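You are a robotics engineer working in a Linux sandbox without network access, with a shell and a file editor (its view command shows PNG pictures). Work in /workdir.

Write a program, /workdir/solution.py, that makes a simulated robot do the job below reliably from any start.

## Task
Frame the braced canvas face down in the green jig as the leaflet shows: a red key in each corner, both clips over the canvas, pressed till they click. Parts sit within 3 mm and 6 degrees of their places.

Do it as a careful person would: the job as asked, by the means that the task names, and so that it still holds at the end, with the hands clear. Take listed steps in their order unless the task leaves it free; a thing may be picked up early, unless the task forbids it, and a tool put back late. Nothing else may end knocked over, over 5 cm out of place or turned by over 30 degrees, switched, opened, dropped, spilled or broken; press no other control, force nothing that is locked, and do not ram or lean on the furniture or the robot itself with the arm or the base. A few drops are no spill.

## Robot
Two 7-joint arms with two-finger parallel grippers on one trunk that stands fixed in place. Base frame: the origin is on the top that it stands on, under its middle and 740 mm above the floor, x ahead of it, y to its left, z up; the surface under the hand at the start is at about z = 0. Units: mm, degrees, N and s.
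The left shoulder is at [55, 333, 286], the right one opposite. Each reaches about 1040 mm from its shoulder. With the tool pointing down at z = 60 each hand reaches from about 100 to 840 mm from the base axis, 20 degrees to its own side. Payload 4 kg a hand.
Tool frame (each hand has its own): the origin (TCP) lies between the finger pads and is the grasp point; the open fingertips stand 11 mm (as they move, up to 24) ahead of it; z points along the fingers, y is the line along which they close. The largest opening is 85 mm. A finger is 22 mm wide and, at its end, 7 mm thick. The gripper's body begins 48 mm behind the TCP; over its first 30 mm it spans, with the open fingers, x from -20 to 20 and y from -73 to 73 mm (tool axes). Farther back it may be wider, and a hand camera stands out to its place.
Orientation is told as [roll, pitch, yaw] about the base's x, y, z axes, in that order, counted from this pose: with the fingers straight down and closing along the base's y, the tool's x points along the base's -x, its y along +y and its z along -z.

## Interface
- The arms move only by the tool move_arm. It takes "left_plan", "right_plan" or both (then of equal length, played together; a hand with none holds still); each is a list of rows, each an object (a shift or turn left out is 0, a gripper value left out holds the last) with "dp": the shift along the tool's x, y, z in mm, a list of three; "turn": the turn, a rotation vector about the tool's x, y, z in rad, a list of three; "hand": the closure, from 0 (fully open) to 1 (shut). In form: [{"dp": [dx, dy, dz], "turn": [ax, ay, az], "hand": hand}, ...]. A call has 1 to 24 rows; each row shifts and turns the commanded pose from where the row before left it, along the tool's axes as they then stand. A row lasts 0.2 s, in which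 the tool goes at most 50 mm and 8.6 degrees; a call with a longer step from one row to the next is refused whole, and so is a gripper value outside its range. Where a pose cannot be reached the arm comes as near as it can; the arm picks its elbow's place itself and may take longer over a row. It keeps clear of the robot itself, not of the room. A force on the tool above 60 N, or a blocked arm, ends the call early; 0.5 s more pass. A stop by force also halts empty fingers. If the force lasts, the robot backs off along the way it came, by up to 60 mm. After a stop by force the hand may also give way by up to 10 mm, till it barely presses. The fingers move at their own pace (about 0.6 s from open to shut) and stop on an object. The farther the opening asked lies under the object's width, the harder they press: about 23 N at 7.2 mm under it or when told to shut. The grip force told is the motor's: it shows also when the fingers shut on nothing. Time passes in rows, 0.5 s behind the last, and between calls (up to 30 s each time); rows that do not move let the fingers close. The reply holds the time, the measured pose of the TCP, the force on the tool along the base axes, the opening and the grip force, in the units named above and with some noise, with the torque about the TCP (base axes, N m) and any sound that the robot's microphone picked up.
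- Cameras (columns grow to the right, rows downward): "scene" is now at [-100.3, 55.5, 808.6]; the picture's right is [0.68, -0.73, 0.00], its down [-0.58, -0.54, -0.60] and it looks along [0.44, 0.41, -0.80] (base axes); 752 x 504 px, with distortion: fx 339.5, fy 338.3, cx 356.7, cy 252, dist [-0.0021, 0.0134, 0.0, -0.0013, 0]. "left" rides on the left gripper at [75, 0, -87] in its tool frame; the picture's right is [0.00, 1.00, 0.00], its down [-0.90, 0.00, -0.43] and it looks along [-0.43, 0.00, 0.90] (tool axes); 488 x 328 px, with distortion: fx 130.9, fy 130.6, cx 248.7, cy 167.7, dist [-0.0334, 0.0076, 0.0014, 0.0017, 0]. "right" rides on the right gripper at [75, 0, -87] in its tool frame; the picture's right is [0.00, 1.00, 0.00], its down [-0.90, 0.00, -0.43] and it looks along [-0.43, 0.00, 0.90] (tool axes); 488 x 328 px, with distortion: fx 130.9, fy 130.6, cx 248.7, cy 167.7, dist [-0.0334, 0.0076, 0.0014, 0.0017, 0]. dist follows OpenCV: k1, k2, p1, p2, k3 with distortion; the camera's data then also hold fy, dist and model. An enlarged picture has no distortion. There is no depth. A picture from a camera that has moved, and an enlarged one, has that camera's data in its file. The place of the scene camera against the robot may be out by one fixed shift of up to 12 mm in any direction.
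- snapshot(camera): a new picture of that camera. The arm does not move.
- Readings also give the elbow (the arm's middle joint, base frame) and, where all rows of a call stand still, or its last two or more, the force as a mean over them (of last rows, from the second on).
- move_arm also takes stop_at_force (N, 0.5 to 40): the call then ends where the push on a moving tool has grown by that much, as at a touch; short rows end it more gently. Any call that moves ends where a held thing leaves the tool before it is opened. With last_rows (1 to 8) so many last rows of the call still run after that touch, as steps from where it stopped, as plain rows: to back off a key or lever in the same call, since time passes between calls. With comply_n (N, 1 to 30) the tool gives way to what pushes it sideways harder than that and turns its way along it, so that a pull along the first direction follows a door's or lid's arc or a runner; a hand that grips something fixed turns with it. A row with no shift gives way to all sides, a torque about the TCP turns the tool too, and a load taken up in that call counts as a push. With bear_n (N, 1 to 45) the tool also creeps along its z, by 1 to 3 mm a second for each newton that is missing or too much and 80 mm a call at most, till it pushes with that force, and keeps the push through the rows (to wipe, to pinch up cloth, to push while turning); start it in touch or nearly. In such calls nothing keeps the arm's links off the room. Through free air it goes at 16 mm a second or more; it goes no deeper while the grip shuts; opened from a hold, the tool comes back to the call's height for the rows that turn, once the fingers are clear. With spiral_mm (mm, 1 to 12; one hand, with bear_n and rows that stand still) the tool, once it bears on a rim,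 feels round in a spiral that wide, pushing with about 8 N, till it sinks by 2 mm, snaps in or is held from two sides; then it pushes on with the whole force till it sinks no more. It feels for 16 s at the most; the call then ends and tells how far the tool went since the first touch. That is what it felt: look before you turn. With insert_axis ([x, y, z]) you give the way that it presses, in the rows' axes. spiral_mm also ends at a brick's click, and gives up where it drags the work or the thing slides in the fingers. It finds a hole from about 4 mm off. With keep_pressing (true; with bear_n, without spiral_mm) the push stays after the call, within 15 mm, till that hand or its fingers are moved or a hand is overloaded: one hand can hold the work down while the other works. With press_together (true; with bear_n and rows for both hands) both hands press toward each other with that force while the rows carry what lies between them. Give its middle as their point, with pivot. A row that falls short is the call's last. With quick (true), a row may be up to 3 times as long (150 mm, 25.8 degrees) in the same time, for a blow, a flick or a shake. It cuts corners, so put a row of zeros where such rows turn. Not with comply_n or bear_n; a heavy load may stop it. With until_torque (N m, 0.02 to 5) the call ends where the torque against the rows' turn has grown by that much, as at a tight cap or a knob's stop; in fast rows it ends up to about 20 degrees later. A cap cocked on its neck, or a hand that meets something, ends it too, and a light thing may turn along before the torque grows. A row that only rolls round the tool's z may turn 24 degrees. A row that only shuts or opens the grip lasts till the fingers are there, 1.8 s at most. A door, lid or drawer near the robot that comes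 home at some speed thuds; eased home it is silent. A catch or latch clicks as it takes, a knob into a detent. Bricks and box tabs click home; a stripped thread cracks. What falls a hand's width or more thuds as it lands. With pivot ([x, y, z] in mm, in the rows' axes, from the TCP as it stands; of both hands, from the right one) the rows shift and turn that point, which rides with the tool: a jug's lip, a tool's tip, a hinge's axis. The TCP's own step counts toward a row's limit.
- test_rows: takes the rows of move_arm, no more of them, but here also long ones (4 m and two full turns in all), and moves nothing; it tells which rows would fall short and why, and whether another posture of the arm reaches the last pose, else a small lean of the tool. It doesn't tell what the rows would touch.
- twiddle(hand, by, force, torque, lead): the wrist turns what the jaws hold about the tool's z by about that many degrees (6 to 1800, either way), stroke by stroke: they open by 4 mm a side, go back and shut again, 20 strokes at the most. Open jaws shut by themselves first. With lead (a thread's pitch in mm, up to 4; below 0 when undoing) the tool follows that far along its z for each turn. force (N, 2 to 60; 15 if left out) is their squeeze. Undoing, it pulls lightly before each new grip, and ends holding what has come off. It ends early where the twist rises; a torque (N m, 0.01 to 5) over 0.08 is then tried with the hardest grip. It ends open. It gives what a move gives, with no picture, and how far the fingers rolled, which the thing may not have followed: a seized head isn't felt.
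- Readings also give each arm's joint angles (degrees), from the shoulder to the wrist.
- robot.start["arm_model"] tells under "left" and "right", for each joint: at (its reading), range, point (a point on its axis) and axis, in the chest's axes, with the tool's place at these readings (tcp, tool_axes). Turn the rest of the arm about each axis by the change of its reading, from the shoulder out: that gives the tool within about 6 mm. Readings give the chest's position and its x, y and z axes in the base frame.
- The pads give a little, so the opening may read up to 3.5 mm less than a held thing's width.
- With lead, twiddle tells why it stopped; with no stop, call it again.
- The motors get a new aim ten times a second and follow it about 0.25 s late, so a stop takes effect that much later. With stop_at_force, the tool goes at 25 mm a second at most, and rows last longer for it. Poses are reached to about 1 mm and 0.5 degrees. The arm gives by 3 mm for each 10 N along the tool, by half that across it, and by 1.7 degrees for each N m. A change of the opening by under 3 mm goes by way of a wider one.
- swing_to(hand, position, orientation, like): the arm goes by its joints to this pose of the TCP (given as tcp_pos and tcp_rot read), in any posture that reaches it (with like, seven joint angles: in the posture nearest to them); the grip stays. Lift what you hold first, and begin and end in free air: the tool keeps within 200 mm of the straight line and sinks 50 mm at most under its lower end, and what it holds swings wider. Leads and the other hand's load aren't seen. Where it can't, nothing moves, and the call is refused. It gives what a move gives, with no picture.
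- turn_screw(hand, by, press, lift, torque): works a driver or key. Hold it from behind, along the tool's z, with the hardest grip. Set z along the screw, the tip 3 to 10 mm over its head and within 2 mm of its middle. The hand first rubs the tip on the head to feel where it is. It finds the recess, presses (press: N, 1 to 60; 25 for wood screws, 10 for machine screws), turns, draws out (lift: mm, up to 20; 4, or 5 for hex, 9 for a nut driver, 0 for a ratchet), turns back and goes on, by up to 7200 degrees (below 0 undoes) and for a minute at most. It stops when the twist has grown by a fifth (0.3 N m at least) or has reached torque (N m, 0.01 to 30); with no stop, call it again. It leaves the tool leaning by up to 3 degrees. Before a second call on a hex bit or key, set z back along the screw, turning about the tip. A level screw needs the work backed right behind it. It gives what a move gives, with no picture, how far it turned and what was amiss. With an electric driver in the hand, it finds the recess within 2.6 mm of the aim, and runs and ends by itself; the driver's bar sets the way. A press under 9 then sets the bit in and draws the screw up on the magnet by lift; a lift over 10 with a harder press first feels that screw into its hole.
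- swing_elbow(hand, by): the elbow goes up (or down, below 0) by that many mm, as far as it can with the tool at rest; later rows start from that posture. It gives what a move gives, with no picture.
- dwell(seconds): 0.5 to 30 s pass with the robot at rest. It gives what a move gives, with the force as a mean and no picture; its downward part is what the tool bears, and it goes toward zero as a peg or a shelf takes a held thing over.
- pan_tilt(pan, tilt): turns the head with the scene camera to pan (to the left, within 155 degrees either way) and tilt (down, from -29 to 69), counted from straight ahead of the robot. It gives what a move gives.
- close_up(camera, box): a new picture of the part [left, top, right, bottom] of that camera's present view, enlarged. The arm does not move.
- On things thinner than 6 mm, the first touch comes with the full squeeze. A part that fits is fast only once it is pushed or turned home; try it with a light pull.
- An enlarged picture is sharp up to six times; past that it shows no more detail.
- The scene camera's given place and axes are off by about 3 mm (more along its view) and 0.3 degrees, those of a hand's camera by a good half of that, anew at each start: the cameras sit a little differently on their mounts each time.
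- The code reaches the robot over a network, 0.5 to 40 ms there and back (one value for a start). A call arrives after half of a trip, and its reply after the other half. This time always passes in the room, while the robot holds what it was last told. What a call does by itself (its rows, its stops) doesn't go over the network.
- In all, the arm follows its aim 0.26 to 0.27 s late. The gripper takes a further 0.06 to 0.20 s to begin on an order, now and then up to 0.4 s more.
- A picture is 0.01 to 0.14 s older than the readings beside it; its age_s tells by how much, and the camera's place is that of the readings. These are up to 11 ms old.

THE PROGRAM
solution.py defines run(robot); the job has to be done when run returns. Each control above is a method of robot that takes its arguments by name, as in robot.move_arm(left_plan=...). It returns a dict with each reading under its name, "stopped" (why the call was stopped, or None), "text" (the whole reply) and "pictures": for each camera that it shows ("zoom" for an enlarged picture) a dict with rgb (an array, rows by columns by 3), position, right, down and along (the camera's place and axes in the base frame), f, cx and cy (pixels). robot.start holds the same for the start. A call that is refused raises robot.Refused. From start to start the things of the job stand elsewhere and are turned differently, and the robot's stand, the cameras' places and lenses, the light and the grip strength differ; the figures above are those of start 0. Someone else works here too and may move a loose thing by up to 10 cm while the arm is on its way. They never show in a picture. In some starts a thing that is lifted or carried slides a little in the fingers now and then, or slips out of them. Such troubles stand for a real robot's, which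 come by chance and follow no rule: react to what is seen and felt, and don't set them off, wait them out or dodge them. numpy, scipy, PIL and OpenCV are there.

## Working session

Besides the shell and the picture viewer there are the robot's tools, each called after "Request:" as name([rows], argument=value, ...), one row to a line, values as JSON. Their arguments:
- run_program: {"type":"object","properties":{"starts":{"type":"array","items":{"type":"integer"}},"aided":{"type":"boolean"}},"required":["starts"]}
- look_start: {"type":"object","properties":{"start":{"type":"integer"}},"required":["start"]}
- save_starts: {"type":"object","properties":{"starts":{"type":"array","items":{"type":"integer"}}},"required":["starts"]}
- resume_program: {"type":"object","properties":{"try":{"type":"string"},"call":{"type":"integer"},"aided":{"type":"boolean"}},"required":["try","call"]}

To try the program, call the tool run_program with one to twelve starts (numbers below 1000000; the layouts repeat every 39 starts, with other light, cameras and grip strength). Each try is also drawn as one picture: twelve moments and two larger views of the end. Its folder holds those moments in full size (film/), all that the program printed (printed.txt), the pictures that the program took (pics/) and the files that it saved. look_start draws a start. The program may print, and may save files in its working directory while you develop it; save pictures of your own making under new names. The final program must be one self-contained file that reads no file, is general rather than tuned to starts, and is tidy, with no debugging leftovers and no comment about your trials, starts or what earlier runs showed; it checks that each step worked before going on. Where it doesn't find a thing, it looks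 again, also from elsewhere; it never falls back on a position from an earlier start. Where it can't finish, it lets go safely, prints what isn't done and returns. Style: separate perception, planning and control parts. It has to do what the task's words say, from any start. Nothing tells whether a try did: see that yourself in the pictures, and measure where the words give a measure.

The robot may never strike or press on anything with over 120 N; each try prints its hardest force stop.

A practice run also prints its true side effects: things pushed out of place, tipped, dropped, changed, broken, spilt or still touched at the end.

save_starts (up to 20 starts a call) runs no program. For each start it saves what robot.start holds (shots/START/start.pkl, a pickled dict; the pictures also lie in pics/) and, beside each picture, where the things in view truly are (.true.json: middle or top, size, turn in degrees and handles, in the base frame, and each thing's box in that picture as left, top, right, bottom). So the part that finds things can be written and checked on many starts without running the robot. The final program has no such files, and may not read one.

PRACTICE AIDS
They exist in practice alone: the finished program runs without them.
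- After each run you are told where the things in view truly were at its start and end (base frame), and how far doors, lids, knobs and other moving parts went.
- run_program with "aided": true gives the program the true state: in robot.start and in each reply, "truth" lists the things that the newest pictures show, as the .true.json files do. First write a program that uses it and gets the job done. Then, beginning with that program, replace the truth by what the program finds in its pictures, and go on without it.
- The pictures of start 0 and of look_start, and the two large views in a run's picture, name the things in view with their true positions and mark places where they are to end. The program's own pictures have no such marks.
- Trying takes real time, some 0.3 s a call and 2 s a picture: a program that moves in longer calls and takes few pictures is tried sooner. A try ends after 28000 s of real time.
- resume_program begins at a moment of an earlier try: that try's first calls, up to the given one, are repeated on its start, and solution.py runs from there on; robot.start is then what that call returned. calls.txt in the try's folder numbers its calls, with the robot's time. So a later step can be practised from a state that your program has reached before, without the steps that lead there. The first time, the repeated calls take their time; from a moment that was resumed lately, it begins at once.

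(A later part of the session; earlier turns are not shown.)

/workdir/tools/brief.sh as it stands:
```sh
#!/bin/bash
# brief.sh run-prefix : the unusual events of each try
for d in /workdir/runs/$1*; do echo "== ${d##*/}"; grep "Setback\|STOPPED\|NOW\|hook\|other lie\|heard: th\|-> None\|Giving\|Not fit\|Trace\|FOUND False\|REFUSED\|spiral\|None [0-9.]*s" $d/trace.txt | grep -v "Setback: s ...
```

Request:
run_program(starts=[293,297,298,299,300,301,302,312,313,314,315,316], aided=true)

```text
start 293: the program ran to its end; ended at 466 s after 324 calls; force stops 0; side effects: none; picture: runs/041_start293/film.png
truly, at the start (base frame, mm): long frame moulding middle [71.0, 560.0, 15.0], turned -98.0 degrees; butterfly key middle [380.0, 677.0, 8.0], turned -120.0 degrees; short frame moulding middle [350.0, 311.0, 11.0], turned 171.0 degrees; butterfly key middle [299.0, 662.0, 8.0], turned 92.0 degrees; long frame moulding middle [235.0, 795.0, 15.0], turned -10.0 degrees; short frame moulding middle [443.0, 210.0, 11.0], turned 172.0 degrees; butterfly key middle [189.0, 663.0, 8.0], turned 63.0 degrees; braced canvas middle [251.0, 75.0, 8.0], turned 0.0 degrees; canvas clip middle [431.0, 967.0, 8.0], turned -75.0 degrees; canvas clip middle [361.0, 724.0, 8.0], turned -112.0 degrees; grooved post middle [264.0, -169.0, 79.0], turned 180.0 degrees; square pot rim middle [230.0, -63.0, 9.0], turned -90.0 degrees; grooved post middle [206.0, -169.0, 79.0], turned 180.0 degrees; grooved post middle [264.0, -227.0, 79.0], turned 180.0 degrees; grooved post middle [206.0, -227.0, 79.0], turned 180.0 degrees; post block middle [235.0, -198.0, 12.0], turned -90.0 degrees
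truly, at the end (base frame, mm): long frame moulding middle [373.0, 499.0, 27.0], turned 90.0 degrees; butterfly key middle [213.0, 608.0, 26.0], turned -136.0 degrees; short frame moulding middle [295.0, 604.0, 23.0], turned 180.0 degrees; butterfly key middle [377.0, 607.0, 26.0], turned 136.0 degrees; long frame moulding middle [216.0, 501.0, 27.0], turned -90.0 degrees; butterfly key middle [377.0, 393.0, 26.0], turned -136.0 degrees; short frame moulding middle [295.0, 397.0, 23.0], turned 0.0 degrees; butterfly key middle [213.0, 393.0, 26.0], turned -45.0 degrees; braced canvas middle [294.0, 500.0, 26.0], turned 90.0 degrees; canvas clip middle [227.0, 501.0, 42.0], turned -90.0 degrees; canvas clip middle [362.0, 499.0, 42.0], turned 90.0 degrees
[ 464|322] The frame is finished.
[ 466|324] END verdict worst 1.1 mm 1.1 deg dz 0.5 not there or unseen: []
[ 466|324] END real 795 cpu 56 pics 135 fitted 11

start 297: the program ran to its end; ended at 520 s after 350 calls; force stops 0; side effects: none; picture: runs/041_start297/film.png
truly, at the start (base frame, mm): long frame moulding middle [207.0, 496.0, 15.0], turned -171.0 degrees; butterfly key middle [156.0, 730.0, 8.0], turned -151.0 degrees; short frame moulding middle [122.0, 138.0, 11.0], turned -10.0 degrees; butterfly key middle [261.0, 758.0, 8.0], turned -118.0 degrees; long frame moulding middle [312.0, 585.0, 15.0], turned -4.0 degrees; butterfly key middle [149.0, 661.0, 8.0], turned -75.0 degrees; short frame moulding middle [200.0, 27.0, 11.0], turned 1.0 degrees; butterfly key middle [454.0, 268.0, 8.0], turned -149.0 degrees; braced canvas middle [316.0, -120.0, 8.0], turned -7.0 degrees; canvas clip middle [286.0, 682.0, 8.0], turned 77.0 degrees; canvas clip middle [365.0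, 685.0, 8.0], turned 56.0 degrees; square pot rim middle [230.0, -263.0, 9.0], turned -90.0 degrees
truly, at the end (base frame, mm): long frame moulding middle [217.0, 300.0, 27.0], turned -90.0 degrees; butterfly key middle [376.0, 192.0, 26.0], turned 45.0 degrees; short frame moulding middle [295.0, 195.0, 23.0], turned 0.0 degrees; butterfly key middle [377.0, 407.0, 26.0], turned 135.0 degrees; long frame moulding middle [374.0, 299.0, 27.0], turned 90.0 degrees; butterfly key middle [214.0, 407.0, 26.0], turned -135.0 degrees; short frame moulding middle [295.0, 404.0, 23.0], turned 180.0 degrees; butterfly key middle [213.0, 192.0, 26.0], turned -45.0 degrees; braced canvas middle [294.0, 300.0, 26.0], turned 90.0 degrees; canvas clip middle [228.0, 300.0, 42.0], turned -90.0 degrees; canvas clip middle [363.0, 299.0, 42.0], turned 89.0 degrees
[ 518|348] The frame is finished.
[ 520|350] END verdict worst 1.4 mm 1.0 deg dz 0.5 not there or unseen: []
[ 520|350] END real 867 cpu 51 pics 144 fitted 11

start 298: the program ran to its end; ended at 494 s after 334 calls; force stops 0; side effects: none; picture: runs/041_start298/film.png
truly, at the start (base frame, mm): long frame moulding middle [113.0, -62.0, 15.0], turned -99.0 degrees; butterfly key middle [260.0, 405.0, 8.0], turned 19.0 degrees; short frame moulding middle [241.0, -303.0, 11.0], turned 176.0 degrees; butterfly key middle [215.0, 332.0, 8.0], turned -94.0 degrees; long frame moulding middle [139.0, 230.0, 15.0], turned 7.0 degrees; butterfly key middle [149.0, 339.0, 8.0], turned -36.0 degrees; short frame moulding middle [220.0, -387.0, 11.0], turned -175.0 degrees; butterfly key middle [349.0, 302.0, 8.0], turned 65.0 degrees; braced canvas middle [403.0, -515.0, 8.0], turned -12.0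 degrees; canvas clip middle [324.0, 193.0, 8.0], turned 95.0 degrees; canvas clip middle [406.0, 353.0, 8.0], turned 173.0 degrees; picture frame leaflet middle [527.0, -44.0, 133.0], turned -82.0 degrees; grooved post middle [264.0, -769.0, 79.0], turned 180.0 degrees; square pot rim middle [230.0, -663.0, 9.0], turned -90.0 degrees; grooved post middle [264.0, -827.0, 79.0], turned 180.0 degrees; grooved post middle [206.0, -769.0, 79.0], turned 180.0 degrees
truly, at the end (base frame, mm): long frame moulding middle [216.0, -100.0, 27.0], turned -90.0 degrees; butterfly key middle [376.0, -208.0, 26.0], turned 45.0 degrees; short frame moulding middle [295.0, 4.0, 23.0], turned -180.0 degrees; butterfly key middle [377.0, 7.0, 26.0], turned -48.0 degrees; long frame moulding middle [373.0, -101.0, 27.0], turned 90.0 degrees; butterfly key middle [212.0, -207.0, 26.0], turned -45.0 degrees; short frame moulding middle [295.0, -204.0, 23.0], turned 0.0 degrees; butterfly key middle [213.0, 7.0, 26.0], turned 45.0 degrees; braced canvas middle [293.0, -100.0, 26.0], turned 90.0 degrees; canvas clip middle [362.0, -101.0, 42.0], turned 90.0 degrees; canvas clip middle [227.0, -100.0, 42.0], turned -90.0 degrees
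[ 493|332] The frame is finished.
[ 494|334] END verdict worst 2.0 mm 3.0 deg dz 0.5 not there or unseen: []
[ 494|334] END real 833 cpu 42 pics 128 fitted 11

start 299: the program ran to its end; ended at 480 s after 349 calls; force stops 0; side effects: none; picture: runs/041_start299/film.png
truly, at the start (base frame, mm): long frame moulding middle [207.0, 575.0, 15.0], turned -2.0 degrees; butterfly key middle [448.0, 652.0, 8.0], turned 2.0 degrees; short frame moulding middle [232.0, 218.0, 11.0], turned -178.0 degrees; butterfly key middle [85.0, 633.0, 8.0], turned 61.0 degrees; long frame moulding middle [151.0, 824.0, 15.0], turned -1.0 degrees; butterfly key middle [449.0, 456.0, 8.0], turned 79.0 degrees; short frame moulding middle [167.0, 85.0, 11.0], turned -153.0 degrees; butterfly key middle [74.0, 691.0, 8.0], turned -89.0 degrees; braced canvas middle [458.0, -43.0, 8.0], turned 1.0 degrees; canvas clip middle [244.0, 689.0, 8.0], turned 127.0 degrees; canvas clip middle [381.0, 653.0, 8.0], turned -108.0 degrees; picture frame leaflet middle [576.0, 396.0, 133.0], turned -90.0 degrees; square pot rim middle [230.0, -163.0, 9.0], turned -90.0 degrees
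truly, at the end (base frame, mm): long frame moulding middle [217.0, 401.0, 27.0], turned -90.0 degrees; butterfly key middle [213.0, 293.0, 26.0], turned -46.0 degrees; short frame moulding middle [295.0, 504.0, 23.0], turned 180.0 degrees; butterfly key middle [376.0, 507.0, 26.0], turned -47.0 degrees; long frame moulding middle [373.0, 400.0, 27.0], turned 90.0 degrees; butterfly key middle [213.0, 508.0, 26.0], turned 45.0 degrees; short frame moulding middle [295.0, 296.0, 23.0], turned 0.0 degrees; butterfly key middle [377.0, 293.0, 26.0], turned -135.0 degrees; braced canvas middle [295.0, 401.0, 26.0], turned 90.0 degrees; canvas clip middle [228.0, 401.0, 42.0], turned -89.0 degrees; canvas clip middle [362.0, 400.0, 42.0], turned 90.0 degrees
[ 478|347] The frame is finished.
[ 480|349] END verdict worst 1.4 mm 1.9 deg dz 0.5 not there or unseen: []
[ 480|349] END real 879 cpu 49 pics 148 fitted 11

start 300: the program ran to its end; ended at 441 s after 320 calls; force stops 0; side effects: none; picture: runs/041_start300/film.png
truly, at the start (base frame, mm): long frame moulding middle [60.0, 547.0, 15.0], turned -102.0 degrees; butterfly key middle [491.0, 737.0, 8.0], turned 117.0 degrees; short frame moulding middle [242.0, 306.0, 11.0], turned -10.0 degrees; butterfly key middle [242.0, 664.0, 8.0], turned 0.0 degrees; long frame moulding middle [204.0, 798.0, 15.0], turned -175.0 degrees; butterfly key middle [224.0, 910.0, 8.0], turned -66.0 degrees; short frame moulding middle [275.0, 216.0, 11.0], turned 180.0 degrees; butterfly key middle [475.0, 801.0, 8.0], turned 13.0 degrees; braced canvas middle [393.0, 73.0, 8.0], turned -113.0 degrees; canvas clip middle [226.0, 989.0, 8.0], turned 128.0 degrees; canvas clip middle [351.0, 868.0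, 8.0], turned -172.0 degrees; grooved post middle [264.0, -169.0, 79.0], turned 180.0 degrees; square pot rim middle [230.0, -63.0, 9.0], turned -90.0 degrees; grooved post middle [206.0, -169.0, 79.0], turned 180.0 degrees; grooved post middle [264.0, -227.0, 79.0], turned 180.0 degrees; grooved post middle [206.0, -227.0, 79.0], turned 180.0 degrees
truly, at the end (base frame, mm): long frame moulding middle [217.0, 499.0, 27.0], turned -90.0 degrees; butterfly key middle [214.0, 392.0, 26.0], turned 137.0 degrees; short frame moulding middle [296.0, 396.0, 23.0], turned 0.0 degrees; butterfly key middle [378.0, 607.0, 26.0], turned -48.0 degrees; long frame moulding middle [374.0, 499.0, 27.0], turned 90.0 degrees; butterfly key middle [214.0, 607.0, 26.0], turned -135.0 degrees; short frame moulding middle [296.0, 604.0, 23.0], turned -180.0 degrees; butterfly key middle [377.0, 392.0, 26.0], turned 45.0 degrees; braced canvas middle [295.0, 499.0, 26.0], turned -90.0 degrees; canvas clip middle [228.0, 500.0, 42.0], turned -89.0 degrees; canvas clip middle [363.0, 499.0, 42.0], turned 90.0 degrees
[ 439|318] The frame is finished.
[ 441|320] END verdict worst 1.1 mm 3.0 deg dz 0.5 not there or unseen: []
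[ 441|320] END real 784 cpu 65 pics 136 fitted 11

start 301: the program ran to its end; ended at 627 s after 376 calls; force stops 0; side effects: none; picture: runs/041_start301/film.png
truly, at the start (base frame, mm): long frame moulding middle [344.0, 353.0, 15.0], turned 17.0 degrees; butterfly key middle [-4.0, 164.0, 8.0], turned -147.0 degrees; short frame moulding middle [229.0, -238.0, 11.0], turned -178.0 degrees; butterfly key middle [92.0, 251.0, 8.0], turned 121.0 degrees; long frame moulding middle [241.0, 160.0, 15.0], turned 170.0 degrees; butterfly key middle [137.0, 325.0, 8.0], turned 92.0 degrees; short frame moulding middle [263.0, -337.0, 11.0], turned -172.0 degrees; butterfly key middle [-57.0, 94.0, 8.0], turned 84.0 degrees; braced canvas middle [212.0, -471.0, 8.0], turned -12.0 degrees; canvas clip middle [18.0, 88.0, 8.0], turned -70.0 degrees; canvas clip middle [194.0, 452.0, 8.0], turned 163.0 degrees; picture frame leaflet middle [504.0, -48.0, 133.0], turned -95.0 degrees
truly, at the end (base frame, mm): long frame moulding middle [274.0, -49.0, 27.0], turned 90.0 degrees; butterfly key middle [114.0, 57.0, 26.0], turned -135.0 degrees; short frame moulding middle [196.0, 54.0, 23.0], turned -180.0 degrees; butterfly key middle [114.0, -157.0, 26.0], turned -45.0 degrees; long frame moulding middle [117.0, -50.0, 27.0], turned -90.0 degrees; butterfly key middle [277.0, 58.0, 26.0], turned 135.0 degrees; short frame moulding middle [195.0, -154.0, 23.0], turned 0.0 degrees; butterfly key middle [277.0, -157.0, 26.0], turned 46.0 degrees; braced canvas middle [196.0, -51.0, 26.0], turned -90.0 degrees; canvas clip middle [128.0, -50.0, 42.0], turned -89.0 degrees; canvas clip middle [263.0, -49.0, 42.0], turned 90.0 degrees
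[ 240|162] REFUSED swing_to was refused: it found no way there; nothing moved
[ 241|163] REFUSED swing_to was refused: it found no way there; nothing moved
[ 242|164] REFUSED swing_to was refused: it found no way there; nothing moved
[ 626|371] The frame is finished.
[ 627|373] END verdict worst 1.3 mm 1.1 deg dz 0.5 not there or unseen: []
[ 627|373] END real 1035 cpu 93 pics 135 fitted 11

start 302: the program ran to its end; ended at 525 s after 351 calls; force stops 0; side effects: none; picture: runs/041_start302/film.png
truly, at the start (base frame, mm): long frame moulding middle [206.0, 97.0, 15.0], turned 3.0 degrees; butterfly key middle [114.0, 282.0, 8.0], turned 172.0 degrees; short frame moulding middle [273.0, -291.0, 11.0], turned 7.0 degrees; butterfly key middle [170.0, 155.0, 8.0], turned 13.0 degrees; long frame moulding middle [242.0, 217.0, 15.0], turned -8.0 degrees; butterfly key middle [263.0, 349.0, 8.0], turned -165.0 degrees; short frame moulding middle [256.0, -361.0, 11.0], turned -179.0 degrees; butterfly key middle [511.0, 310.0, 8.0], turned -124.0 degrees; braced canvas middle [187.0, -516.0, 8.0], turned -15.0 degrees; canvas clip middle [284.0, 290.0, 8.0], turned -61.0 degrees; canvas clip middle [459.0, 313.0, 8.0], turned 59.0 degrees; picture frame leaflet middle [586.0, -63.0, 133.0], turned -89.0 degrees
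truly, at the end (base frame, mm): long frame moulding middle [374.0, -100.0, 27.0], turned 90.0 degrees; butterfly key middle [213.0, -207.0, 26.0], turned -46.0 degrees; short frame moulding middle [295.0, -204.0, 23.0], turned 0.0 degrees; butterfly key middle [377.0, 7.0, 26.0], turned -45.0 degrees; long frame moulding middle [217.0, -100.0, 27.0], turned -90.0 degrees; butterfly key middle [213.0, 7.0, 26.0], turned -135.0 degrees; short frame moulding middle [295.0, 4.0, 23.0], turned 180.0 degrees; butterfly key middle [377.0, -207.0, 26.0], turned -136.0 degrees; braced canvas middle [295.0, -100.0, 26.0], turned 90.0 degrees; canvas clip middle [228.0, -99.0, 42.0], turned -90.0 degrees; canvas clip middle [363.0, -100.0, 42.0], turned 90.0 degrees
[ 524|349] The frame is finished.
[ 525|351] END verdict worst 1.2 mm 0.9 deg dz 0.5 not there or unseen: []
[ 525|351] END real 883 cpu 64 pics 144 fitted 11

start 312: the program ran to its end; ended at 498 s after 349 calls; force stops 0; side effects: none; picture: runs/041_start312/film.png
truly, at the start (base frame, mm): long frame moulding middle [237.0, 597.0, 15.0], turned -11.0 degrees; butterfly key middle [481.0, 654.0, 8.0], turned 114.0 degrees; short frame moulding middle [171.0, 206.0, 11.0], turned 172.0 degrees; butterfly key middle [323.0, 882.0, 8.0], turned -179.0 degrees; long frame moulding middle [503.0, 825.0, 15.0], turned -118.0 degrees; butterfly key middle [522.0, 615.0, 8.0], turned 102.0 degrees; short frame moulding middle [312.0, 133.0, 11.0], turned 178.0 degrees; butterfly key middle [454.0, 591.0, 8.0], turned -89.0 degrees; braced canvas middle [307.0, -17.0, 8.0], turned 165.0 degrees; canvas clip middle [339.0, 763.0, 8.0], turned 146.0 degrees; canvas clip middle [128.0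, 690.0, 8.0], turned 46.0 degrees; square pot rim middle [230.0, -163.0, 9.0], turned -90.0 degrees; grooved post middle [264.0, -269.0, 79.0], turned 180.0 degrees; grooved post middle [206.0, -269.0, 79.0], turned 180.0 degrees; grooved post middle [264.0, -327.0, 79.0], turned 180.0 degrees
truly, at the end (base frame, mm): long frame moulding middle [217.0, 401.0, 27.0], turned -90.0 degrees; butterfly key middle [213.0, 508.0, 26.0], turned 45.0 degrees; short frame moulding middle [295.0, 297.0, 23.0], turned 0.0 degrees; butterfly key middle [376.0, 508.0, 26.0], turned 136.0 degrees; long frame moulding middle [373.0, 401.0, 27.0], turned 90.0 degrees; butterfly key middle [213.0, 294.0, 26.0], turned 135.0 degrees; short frame moulding middle [295.0, 504.0, 23.0], turned 180.0 degrees; butterfly key middle [377.0, 294.0, 26.0], turned -135.0 degrees; braced canvas middle [295.0, 401.0, 26.0], turned -90.0 degrees; canvas clip middle [228.0, 401.0, 42.0], turned -90.0 degrees; canvas clip middle [362.0, 401.0, 42.0], turned 89.0 degrees
[ 497|347] The frame is finished.
[ 498|349] END verdict worst 0.9 mm 1.1 deg dz 0.5 not there or unseen: []
[ 498|349] END real 861 cpu 57 pics 148 fitted 11

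start 313: the program ran to its end; ended at 443 s after 305 calls; force stops 0; side effects: none; picture: runs/041_start313/film.png
truly, at the start (base frame, mm): long frame moulding middle [332.0, 108.0, 15.0], turned 170.0 degrees; butterfly key middle [429.0, 323.0, 8.0], turned 14.0 degrees; short frame moulding middle [122.0, -72.0, 11.0], turned 101.0 degrees; butterfly key middle [162.0, 102.0, 8.0], turned 146.0 degrees; long frame moulding middle [316.0, 232.0, 15.0], turned 7.0 degrees; butterfly key middle [268.0, 366.0, 8.0], turned 55.0 degrees; short frame moulding middle [319.0, -301.0, 11.0], turned -39.0 degrees; butterfly key middle [158.0, 63.0, 8.0], turned -47.0 degrees; braced canvas middle [202.0, -521.0, 8.0], turned -8.0 degrees; canvas clip middle [218.0, 351.0, 8.0], turned 144.0 degrees; canvas clip middle [325.0, 404.0, 8.0], turned -76.0 degrees; picture frame leaflet middle [574.0, -92.0, 133.0], turned -90.0 degrees
truly, at the end (base frame, mm): long frame moulding middle [374.0, -100.0, 27.0], turned 90.0 degrees; butterfly key middle [213.0, -206.0, 26.0], turned -45.0 degrees; short frame moulding middle [295.0, 4.0, 23.0], turned 180.0 degrees; butterfly key middle [377.0, 7.0, 26.0], turned 135.0 degrees; long frame moulding middle [216.0, -99.0, 27.0], turned -90.0 degrees; butterfly key middle [213.0, 8.0, 26.0], turned 45.0 degrees; short frame moulding middle [294.0, -203.0, 23.0], turned 0.0 degrees; butterfly key middle [376.0, -208.0, 26.0], turned 44.0 degrees; braced canvas middle [296.0, -100.0, 26.0], turned 90.0 degrees; canvas clip middle [363.0, -100.0, 42.0], turned 90.0 degrees; canvas clip middle [227.0, -99.0, 42.0], turned -90.0 degrees
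[ 442|303] The frame is finished.
[ 443|305] END verdict worst 1.3 mm 0.8 deg dz 0.5 not there or unseen: []
[ 443|305] END real 818 cpu 45 pics 127 fitted 11

start 314: the program ran to its end; ended at 533 s after 360 calls; force stops 0; side effects: none; picture: runs/041_start314/film.png
truly, at the start (base frame, mm): long frame moulding middle [310.0, 500.0, 15.0], turned 2.0 degrees; butterfly key middle [511.0, 730.0, 8.0], turned -85.0 degrees; short frame moulding middle [154.0, 140.0, 11.0], turned 143.0 degrees; butterfly key middle [378.0, 606.0, 8.0], turned 24.0 degrees; long frame moulding middle [106.0, 612.0, 15.0], turned 166.0 degrees; butterfly key middle [132.0, 517.0, 8.0], turned -126.0 degrees; short frame moulding middle [275.0, 17.0, 11.0], turned -180.0 degrees; butterfly key middle [320.0, 793.0, 8.0], turned 57.0 degrees; braced canvas middle [259.0, -100.0, 8.0], turned -9.0 degrees; canvas clip middle [481.0, 575.0, 8.0], turned -170.0 degrees; canvas clip middle [276.0, 654.0, 8.0], turned 62.0 degrees; picture frame leaflet middle [563.0, 298.0, 133.0], turned -93.0 degrees
truly, at the end (base frame, mm): long frame moulding middle [216.0, 299.0, 27.0], turned -90.0 degrees; butterfly key middle [377.0, 193.0, 26.0], turned -131.0 degrees; short frame moulding middle [295.0, 404.0, 23.0], turned -180.0 degrees; long frame moulding middle [373.0, 300.0, 27.0], turned 90.0 degrees; butterfly key middle [213.0, 192.0, 26.0], turned 136.0 degrees; short frame moulding middle [295.0, 196.0, 23.0], turned 0.0 degrees; butterfly key middle [213.0, 406.0, 26.0], turned 44.0 degrees; braced canvas middle [295.0, 300.0, 26.0], turned 90.0 degrees; canvas clip middle [227.0, 300.0, 42.0], turned -90.0 degrees; canvas clip middle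 [362.0, 301.0, 42.0], turned 90.0 degrees
[ 531|358] The frame is finished.
[ 533|360] END verdict worst 1.3 mm 3.8 deg dz 0.5 not there or unseen: []
[ 533|360] END real 997 cpu 99 pics 154 fitted 11

start 315: the program ran to its end; ended at 668 s after 411 calls; force stops 0; side effects: none; picture: runs/041_start315/film.png
truly, at the start (base frame, mm): long frame moulding middle [302.0, 198.0, 15.0], turned -14.0 degrees; butterfly key middle [266.0, 489.0, 8.0], turned 46.0 degrees; short frame moulding middle [380.0, -176.0, 11.0], turned -178.0 degrees; long frame moulding middle [300.0, 283.0, 15.0], turned 0.0 degrees; butterfly key middle [135.0, 87.0, 8.0], turned 164.0 degrees; short frame moulding middle [321.0, -249.0, 11.0], turned -174.0 degrees; butterfly key middle [297.0, 408.0, 8.0], turned 65.0 degrees; braced canvas middle [326.0, -420.0, 8.0], turned 9.0 degrees; canvas clip middle [135.0, 341.0, 8.0], turned -154.0 degrees; canvas clip middle [377.0, 434.0, 8.0], turned 20.0 degrees; picture frame leaflet middle [605.0, -46.0, 133.0], turned -88.0 degrees
truly, at the end (base frame, mm): long frame moulding middle [216.0, 1.0, 27.0], turned -90.0 degrees; butterfly key middle [377.0, 107.0, 26.0], turned -48.0 degrees; short frame moulding middle [294.0, -104.0, 23.0], turned 0.0 degrees; butterfly key middle [376.0, -108.0, 26.0], turned 42.0 degrees; long frame moulding middle [373.0, -1.0, 27.0], turned 90.0 degrees; butterfly key middle [213.0, -106.0, 26.0], turned 131.0 degrees; short frame moulding middle [295.0, 104.0, 23.0], turned 180.0 degrees; butterfly key middle [213.0, 108.0, 26.0], turned 45.0 degrees; braced canvas middle [294.0, 0.0, 26.0], turned 90.0 degrees; canvas clip middle [362.0, -1.0, 42.0], turned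 92.0 degrees; canvas clip middle [227.0, 1.0, 42.0], turned -90.0 degrees
[ 666|409] The frame is finished.
[ 668|411] END verdict worst 1.4 mm 4.0 deg dz 0.5 not there or unseen: []
[ 668|411] END real 1107 cpu 118 pics 157 fitted 11

start 316: the program ran to its end; ended at 468 s after 337 calls; force stops 0; side effects: none; picture: runs/041_start316/film.png
truly, at the start (base frame, mm): long frame moulding middle [520.0, 351.0, 15.0], turned -65.0 degrees; butterfly key middle [474.0, 726.0, 8.0], turned -143.0 degrees; short frame moulding middle [138.0, 131.0, 11.0], turned -48.0 degrees; butterfly key middle [565.0, 477.0, 8.0], turned -41.0 degrees; long frame moulding middle [335.0, 579.0, 15.0], turned -123.0 degrees; butterfly key middle [619.0, 456.0, 8.0], turned -164.0 degrees; short frame moulding middle [155.0, 3.0, 11.0], turned 140.0 degrees; butterfly key middle [221.0, 430.0, 8.0], turned 171.0 degrees; braced canvas middle [125.0, -140.0, 8.0], turned -39.0 degrees; canvas clip middle [190.0, 336.0, 8.0], turned -42.0 degrees; canvas clip middle [722.0, 395.0, 8.0], turned -96.0 degrees; picture frame leaflet middle [558.0, 30.0, 133.0], turned -131.0 degrees
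truly, at the end (base frame, mm): long frame moulding middle [295.0, 272.0, 27.0], turned -135.0 degrees; butterfly key middle [368.0, 350.0, 26.0], turned 177.0 degrees; short frame moulding middle [424.0, 289.0, 23.0], turned 135.0 degrees; butterfly key middle [484.0, 234.0, 26.0], turned -90.0 degrees; long frame moulding middle [406.0, 161.0, 27.0], turned 45.0 degrees; butterfly key middle [332.0, 83.0, 26.0], turned -180.0 degrees; short frame moulding middle [277.0, 143.0, 23.0], turned -45.0 degrees; butterfly key middle [217.0, 199.0, 26.0], turned -90.0 degrees; braced canvas middle [350.0, 218.0, 26.0], turned 45.0 degrees; canvas clip middle [303.0, 264.0, 42.0], turned -135.0 degrees; canvas clip middle [398.0, 169.0, 42.0], turned 45.0 degrees
[ 466|335] The frame is finished.
[ 468|337] END verdict worst 1.9 mm 2.8 deg dz 0.5 not there or unseen: []
[ 468|337] END real 856 cpu 37 pics 144 fitted 11
```

```bash
cd /workdir; grep -h "END verdict" runs/03[7-9]_*/trace.txt runs/04*_*/trace.txt | awk '{for(i=1;i<=NF;i++) if($i=="worst") print $(i+1), $(i+3)}' | sort -k2 -n | tail -12; grep -h "END verdict" runs/03[7-9]_*/trace.txt runs/04*_*/trace.txt | awk '{for(i=1;i<=NF;i++) if($i=="worst") print $(i+1)}' | sort -n | tail -5 | tr '\n' ' '; echo; grep -E "PLAN key|grip|inhand key|lower|press|FITTED key|frame" runs/041_start315/trace.txt | sed -n '/PLAN key/,$p' | cut -c1-170 | head -50; tools/brief.sh 041 | cut -c1-150
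```

```text
1.2 2.8
1.5 2.8
1.9 2.8
1.1 3.0
1.5 3.0
2.0 3.0
1.6 3.2
2.1 3.2
1.3 3.8
1.5 3.9
2.0 3.9
1.4 4.0
2.0 2.0 2.1 2.1 2.2 
[ 258|184] PLAN key left (266.1 486.9 0.0|46.3) -> 1 (376.4 106.6 18.5|-45.1) lean 0 gc 0.0 open 40 cost 1.7 0.9s
[ 269|190]   grip 21.9 F 44 err [0.9 0.5 1.8]
[ 274|193]   inhand key 0.87:0.87 (0.1 -0.2 -0.0|-0.0 0.0 0.0) [92]
[ 274|194]   frame (-1.2 -0.3 0.0|0.3) (-0.2 -0.0 0.0|-0.0) (0.7 0.9 0.0|-0.1) (0.1 -0.3 0.0|-0.1) [93]
[ 280|197]   lower left 0.1 part-seat (-0.5 0.8 0.1|0.1 0.0 -0.2) F [-0.2  1.   0.5]
[ 286|202]   press 0.3 F [ 0.7  0.  -0.3]
[ 288|204] FITTED key 1 (0.2 -0.6 0.0|-0.0) 94
[ 288|204] PLAN key left (297.8 406.5 0.0|66.2) -> 2 (212.7 107.3 18.5|45.1) lean -12 gc 0.7 open 40 cost 1.6 0.8s
[ 298|210]   grip 21.7 F 44 err [-0.3  1.   0. ]
[ 303|213]   inhand key 0.90:0.90 (0.1 0.1 -0.4|0.1 0.1 -0.1) [96]
[ 303|214]   frame (0.1 -1.3 0.0|-0.0) (-0.2 -0.0 0.0|-0.0) (0.3 -0.0 0.0|0.1) (0.1 -0.3 0.0|-0.1) [97]
[ 310|218]   lower left -0.0 part-seat (0.7 0.2 -0.0|-0.5 -0.1 0.1) F [0.  0.1 1.1]
[ 316|223]   press -0.0 F [0.6 0.2 0.8]
[ 317|225] FITTED key 2 (0.6 -0.5 0.0|-180.0) 98
[ 317|225] PLAN key left (136.1 87.1 0.0|-16.0) -> 3 (212.9 -106.9 18.5|-45.0) lean 0 gc 0.5 open 31 cost 1.7 0.5s
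[ 326|231]   grip 22.2 F 43 err [ 0.2 -0.2  0.5]
[ 330|234]   inhand key 0.81:0.81 (-0.1 0.0 0.3|-0.0 -0.2 0.1) [100]
[ 330|235]   frame (0.1 -0.8 0.0|-0.0) (-0.2 -0.0 0.0|-0.0) (0.3 -0.0 0.0|0.1) (0.0 -0.4 0.0|-0.0) [101]
[ 336|238]   lower left 0.3 part-seat (-0.9 -0.6 0.3|0.1 -0.1 -0.2) F [ 0.  -0.1  0. ]
[ 342|243]   press 0.1 F [-0.4  0.1  0.5]
[ 344|245] FITTED key 3 (-0.1 -0.4 0.0|-0.0) 102
[ 344|245] PLAN key left (60.3 406.6 0.0|49.3) -> None (15.3 406.6 0.0|49.3) lean 60 gc 5.0 open 0 cost 7.8 4.9s
[ 366|251] PLAN key left (60.3 405.8 0.0|45.8) -> None (220.3 405.8 0.0|45.8) lean 60 gc 5.0 open 0 cost 7.8 15.0s
[ 404|259] PLAN key right (220.3 405.8 0.0|45.8) -> 0 (376.5 -107.0 18.5|45.0) lean 12 gc 0.7 open 40 cost 5.1 0.2s
[ 424|267]   grip 21.9 F 44 err [-0.2  0.  -0.4]
[ 431|270]   inhand key 0.81:0.81 (0.0 -0.2 0.0|-0.0 -0.0 -0.1) [105]
[ 431|271]   frame (0.1 -0.8 0.0|-0.0) (-0.4 0.1 0.0|-0.0) (0.3 -0.0 0.0|0.1) (-1.1 -0.7 0.0|0.0) [106]
[ 436|274]   lower left 0.1 part-seat (-0.8 0.2 0.1|-0.0 -0.1 -0.2) F [-1.2 -0.7  1.1]
[ 442|279]   press 0.1 F [ 0.4 -0.9  0.5]
[ 448|283] FITTED key 0 (0.8 -0.1 0.0|180.0) 108
[ 451|288]   frame (0.0 -0.7 0.0|0.1) (-0.7 -0.1 0.0|-0.1) (0.5 -0.3 0.0|0.0) (-1.5 -0.3 0.0|0.0) [109, 110, 111, 112]
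[ 462|298]   grip 18.2 F 44 err [-0.7 -0.3 -0.2]
[ 474|307]   lower left -0.7 part-seat (-0.1 -0.4 -0.7|0.1 -0.1 -0.0) F [0.1 0.  0.4]
[ 496|321]   grip 16.0 F 43 err [-1.5  0.3  0. ]
[ 501|326]   frame (-0.7 -0.6 0.0|0.0) (-0.7 -0.1 0.0|-0.1) (-0.2 0.0 0.0|0.0) (-0.1 0.1 0.0|0.0) [128, 129]
[ 508|330]   lower left -0.0 part-seat (-0.1 0.3 -0.0|0.1 -0.1 -0.3) F [-1.5 -0.7  1. ]
[ 537|346]   grip 15.1 F 44 err [ 0.5 -0.7 -0. ]
[ 561|356]   grip 16.2 F 44 err [-0.6  1.3 -1. ]
[ 594|364]   lower left -13.5 part-seat (-12.8 0.3 -4.1|0.1 0.1 -0.1) F [-0.1  0.9  0.4]
[ 634|382]   grip 15.5 F 44 err [-0.4 -1.1 -0.2]
[ 638|386]   frame (-0.7 -0.6 0.0|0.0) (-0.5 -0.4 0.0|-0.0) (0.3 -0.3 0.0|-0.0) (-0.1 0.1 0.0|0.0) [143]
[ 645|390]   lower left 0.5 part-seat (-0.1 0.9 0.5|-0.0 0.0 -0.2) F [1.2 1.  0.5]
[ 650|395] FITTED key 1 (0.2 -0.6 0.0|-0.0) 145
[ 650|396] FITTED key 2 (0.6 -0.5 0.0|-180.0) 146
[ 653|399] FITTED key 3 (-0.1 -0.4 0.0|-0.0) 148
[ 656|402] FITTED key 0 (0.8 -0.1 0.0|180.0) 150
[ 666|409] The frame is finished.
== 041_start293
[ 297|210] PLAN key left (188 663 0|63.1) -> None (283 720 0|44.9) lean -24 gc 8.5
[ 308|213] PLAN key left (188 662 0|63.7) -> None (203 760 0|44.9) lean 36 gc 10.2
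== 041_start297
[  93| 71] PLAN long m left (207 497 0|-169.6) -> None (399 35 0|135.0) lean 12 gc 0.7
[ 365|242] Setback: the key does not sit in the fingers as it should
== 041_start298
[ 142|109] PLAN short m right (219 -383 0|-174.7) -> None (282 132 0|0.0) lean -24 gc 2.0
[ 310|214] PLAN key right (148 338 0|-35.9) -> None (322 92 0|-45.0) lean -24 gc 4.5
== 041_start299
[  89| 74] PLAN long m left (206 571 0|-2.3) -> None (398 95 0|179.9) lean 12 gc 3.0
[ 347|241] Setback: the fingers closed to 0 mm at a key
[ 350|244] Setback: a key is not where it was seen
== 041_start300
== 041_start301
[ 240|162] REFUSED swing_to was refused: it found no way there; nothing moved
[ 241|163] REFUSED swing_to was refused: it found no way there; nothing moved
[ 242|164] REFUSED swing_to was refused: it found no way there; nothing moved
[ 242|164] Setback: swing_to was refused: it found no way there; nothing moved
[ 300|205] PLAN key right (94 249 0|-59.1) -> None (343 173 0|-90.1) lean -24 gc 4.5
[ 455|294] STOPPED swing_to stopped (left hand): the held thing left the tool [array([275. , -54.3, 111.9])]
[ 455|297] PLAN clip2 left (341 31 0|-13.4) -> None (23 -145 0|-0.1) lean 0 gc 0.0
[ 502|310] PLAN clip2 left (23 -145 0|-0.1) -> None (-56 -225 21|0 t72) lean -12 gc 1.7
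== 041_start302
[ 295|209] PLAN key left (111 279 0|-8.1) -> None (111 234 0|-8.1) lean 60 gc 5.0
[ 317|216] PLAN key left (113 281 0|-6.2) -> None (131 239 0|-6.2) lean 60 gc 5.0
[ 371|233] STOPPED swing_to stopped (right hand): the held thing left the tool [array([ 227.1, -192.2,  110.2])]
== 041_start312
[ 332|230] PLAN key left (522 615 0|-77.6) -> None (362 100 0|-90.1) lean -12 gc 3.2
== 041_start313
== 041_start314
[ 360|266] STOPPED swing_to stopped (left hand): the held thing left the tool [array([387.6, 437. , 107.1])]
[ 438|298] PLAN clip left (477 584 0|-169.0) -> None (359 -0 0|135.2) lean 0 gc 1.2
== 041_start315
[ 151|109] Setback: the short m does not sit in the fingers as it should
[ 167|122] Setback: a short m is not where it was seen
[ 200|147] PLAN short m left (380 -172 0|-177.8) -> None (83 -135 0|90.0) lean 0 gc 5.0
[ 344|245] PLAN key left (60 406 0|49.3) -> None (15 406 0|49.3) lean 60 gc 5.0
[ 366|251] PLAN key left (60 405 0|45.8) -> None (220 405 0|45.8) lean 60 gc 5.0
[ 510|333] PLAN clip left (130 350 0|-153.1) -> None (123 -135 0|180.0) lean -36 gc 8.2
[ 525|340] Setback: the fingers closed to 0 mm at a clip
[ 526|341] PLAN clip left (130 351 0|-154.6) -> None (123 -135 0|180.0) lean -36 gc 8.2
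[ 540|348] STOPPED swing_to stopped (left hand): the held thing left the tool [array([237.7, 261.5,  97.5])]
[ 540|350] PLAN clip1 left (207 212 0|-73.2) -> None (43 -175 21|0 t72) lean -12 gc 1.7
== 041_start316
[ 233|184] Setback: the fingers closed to 0 mm at a key
[ 236|187] Setback: a key is not where it was seen
```

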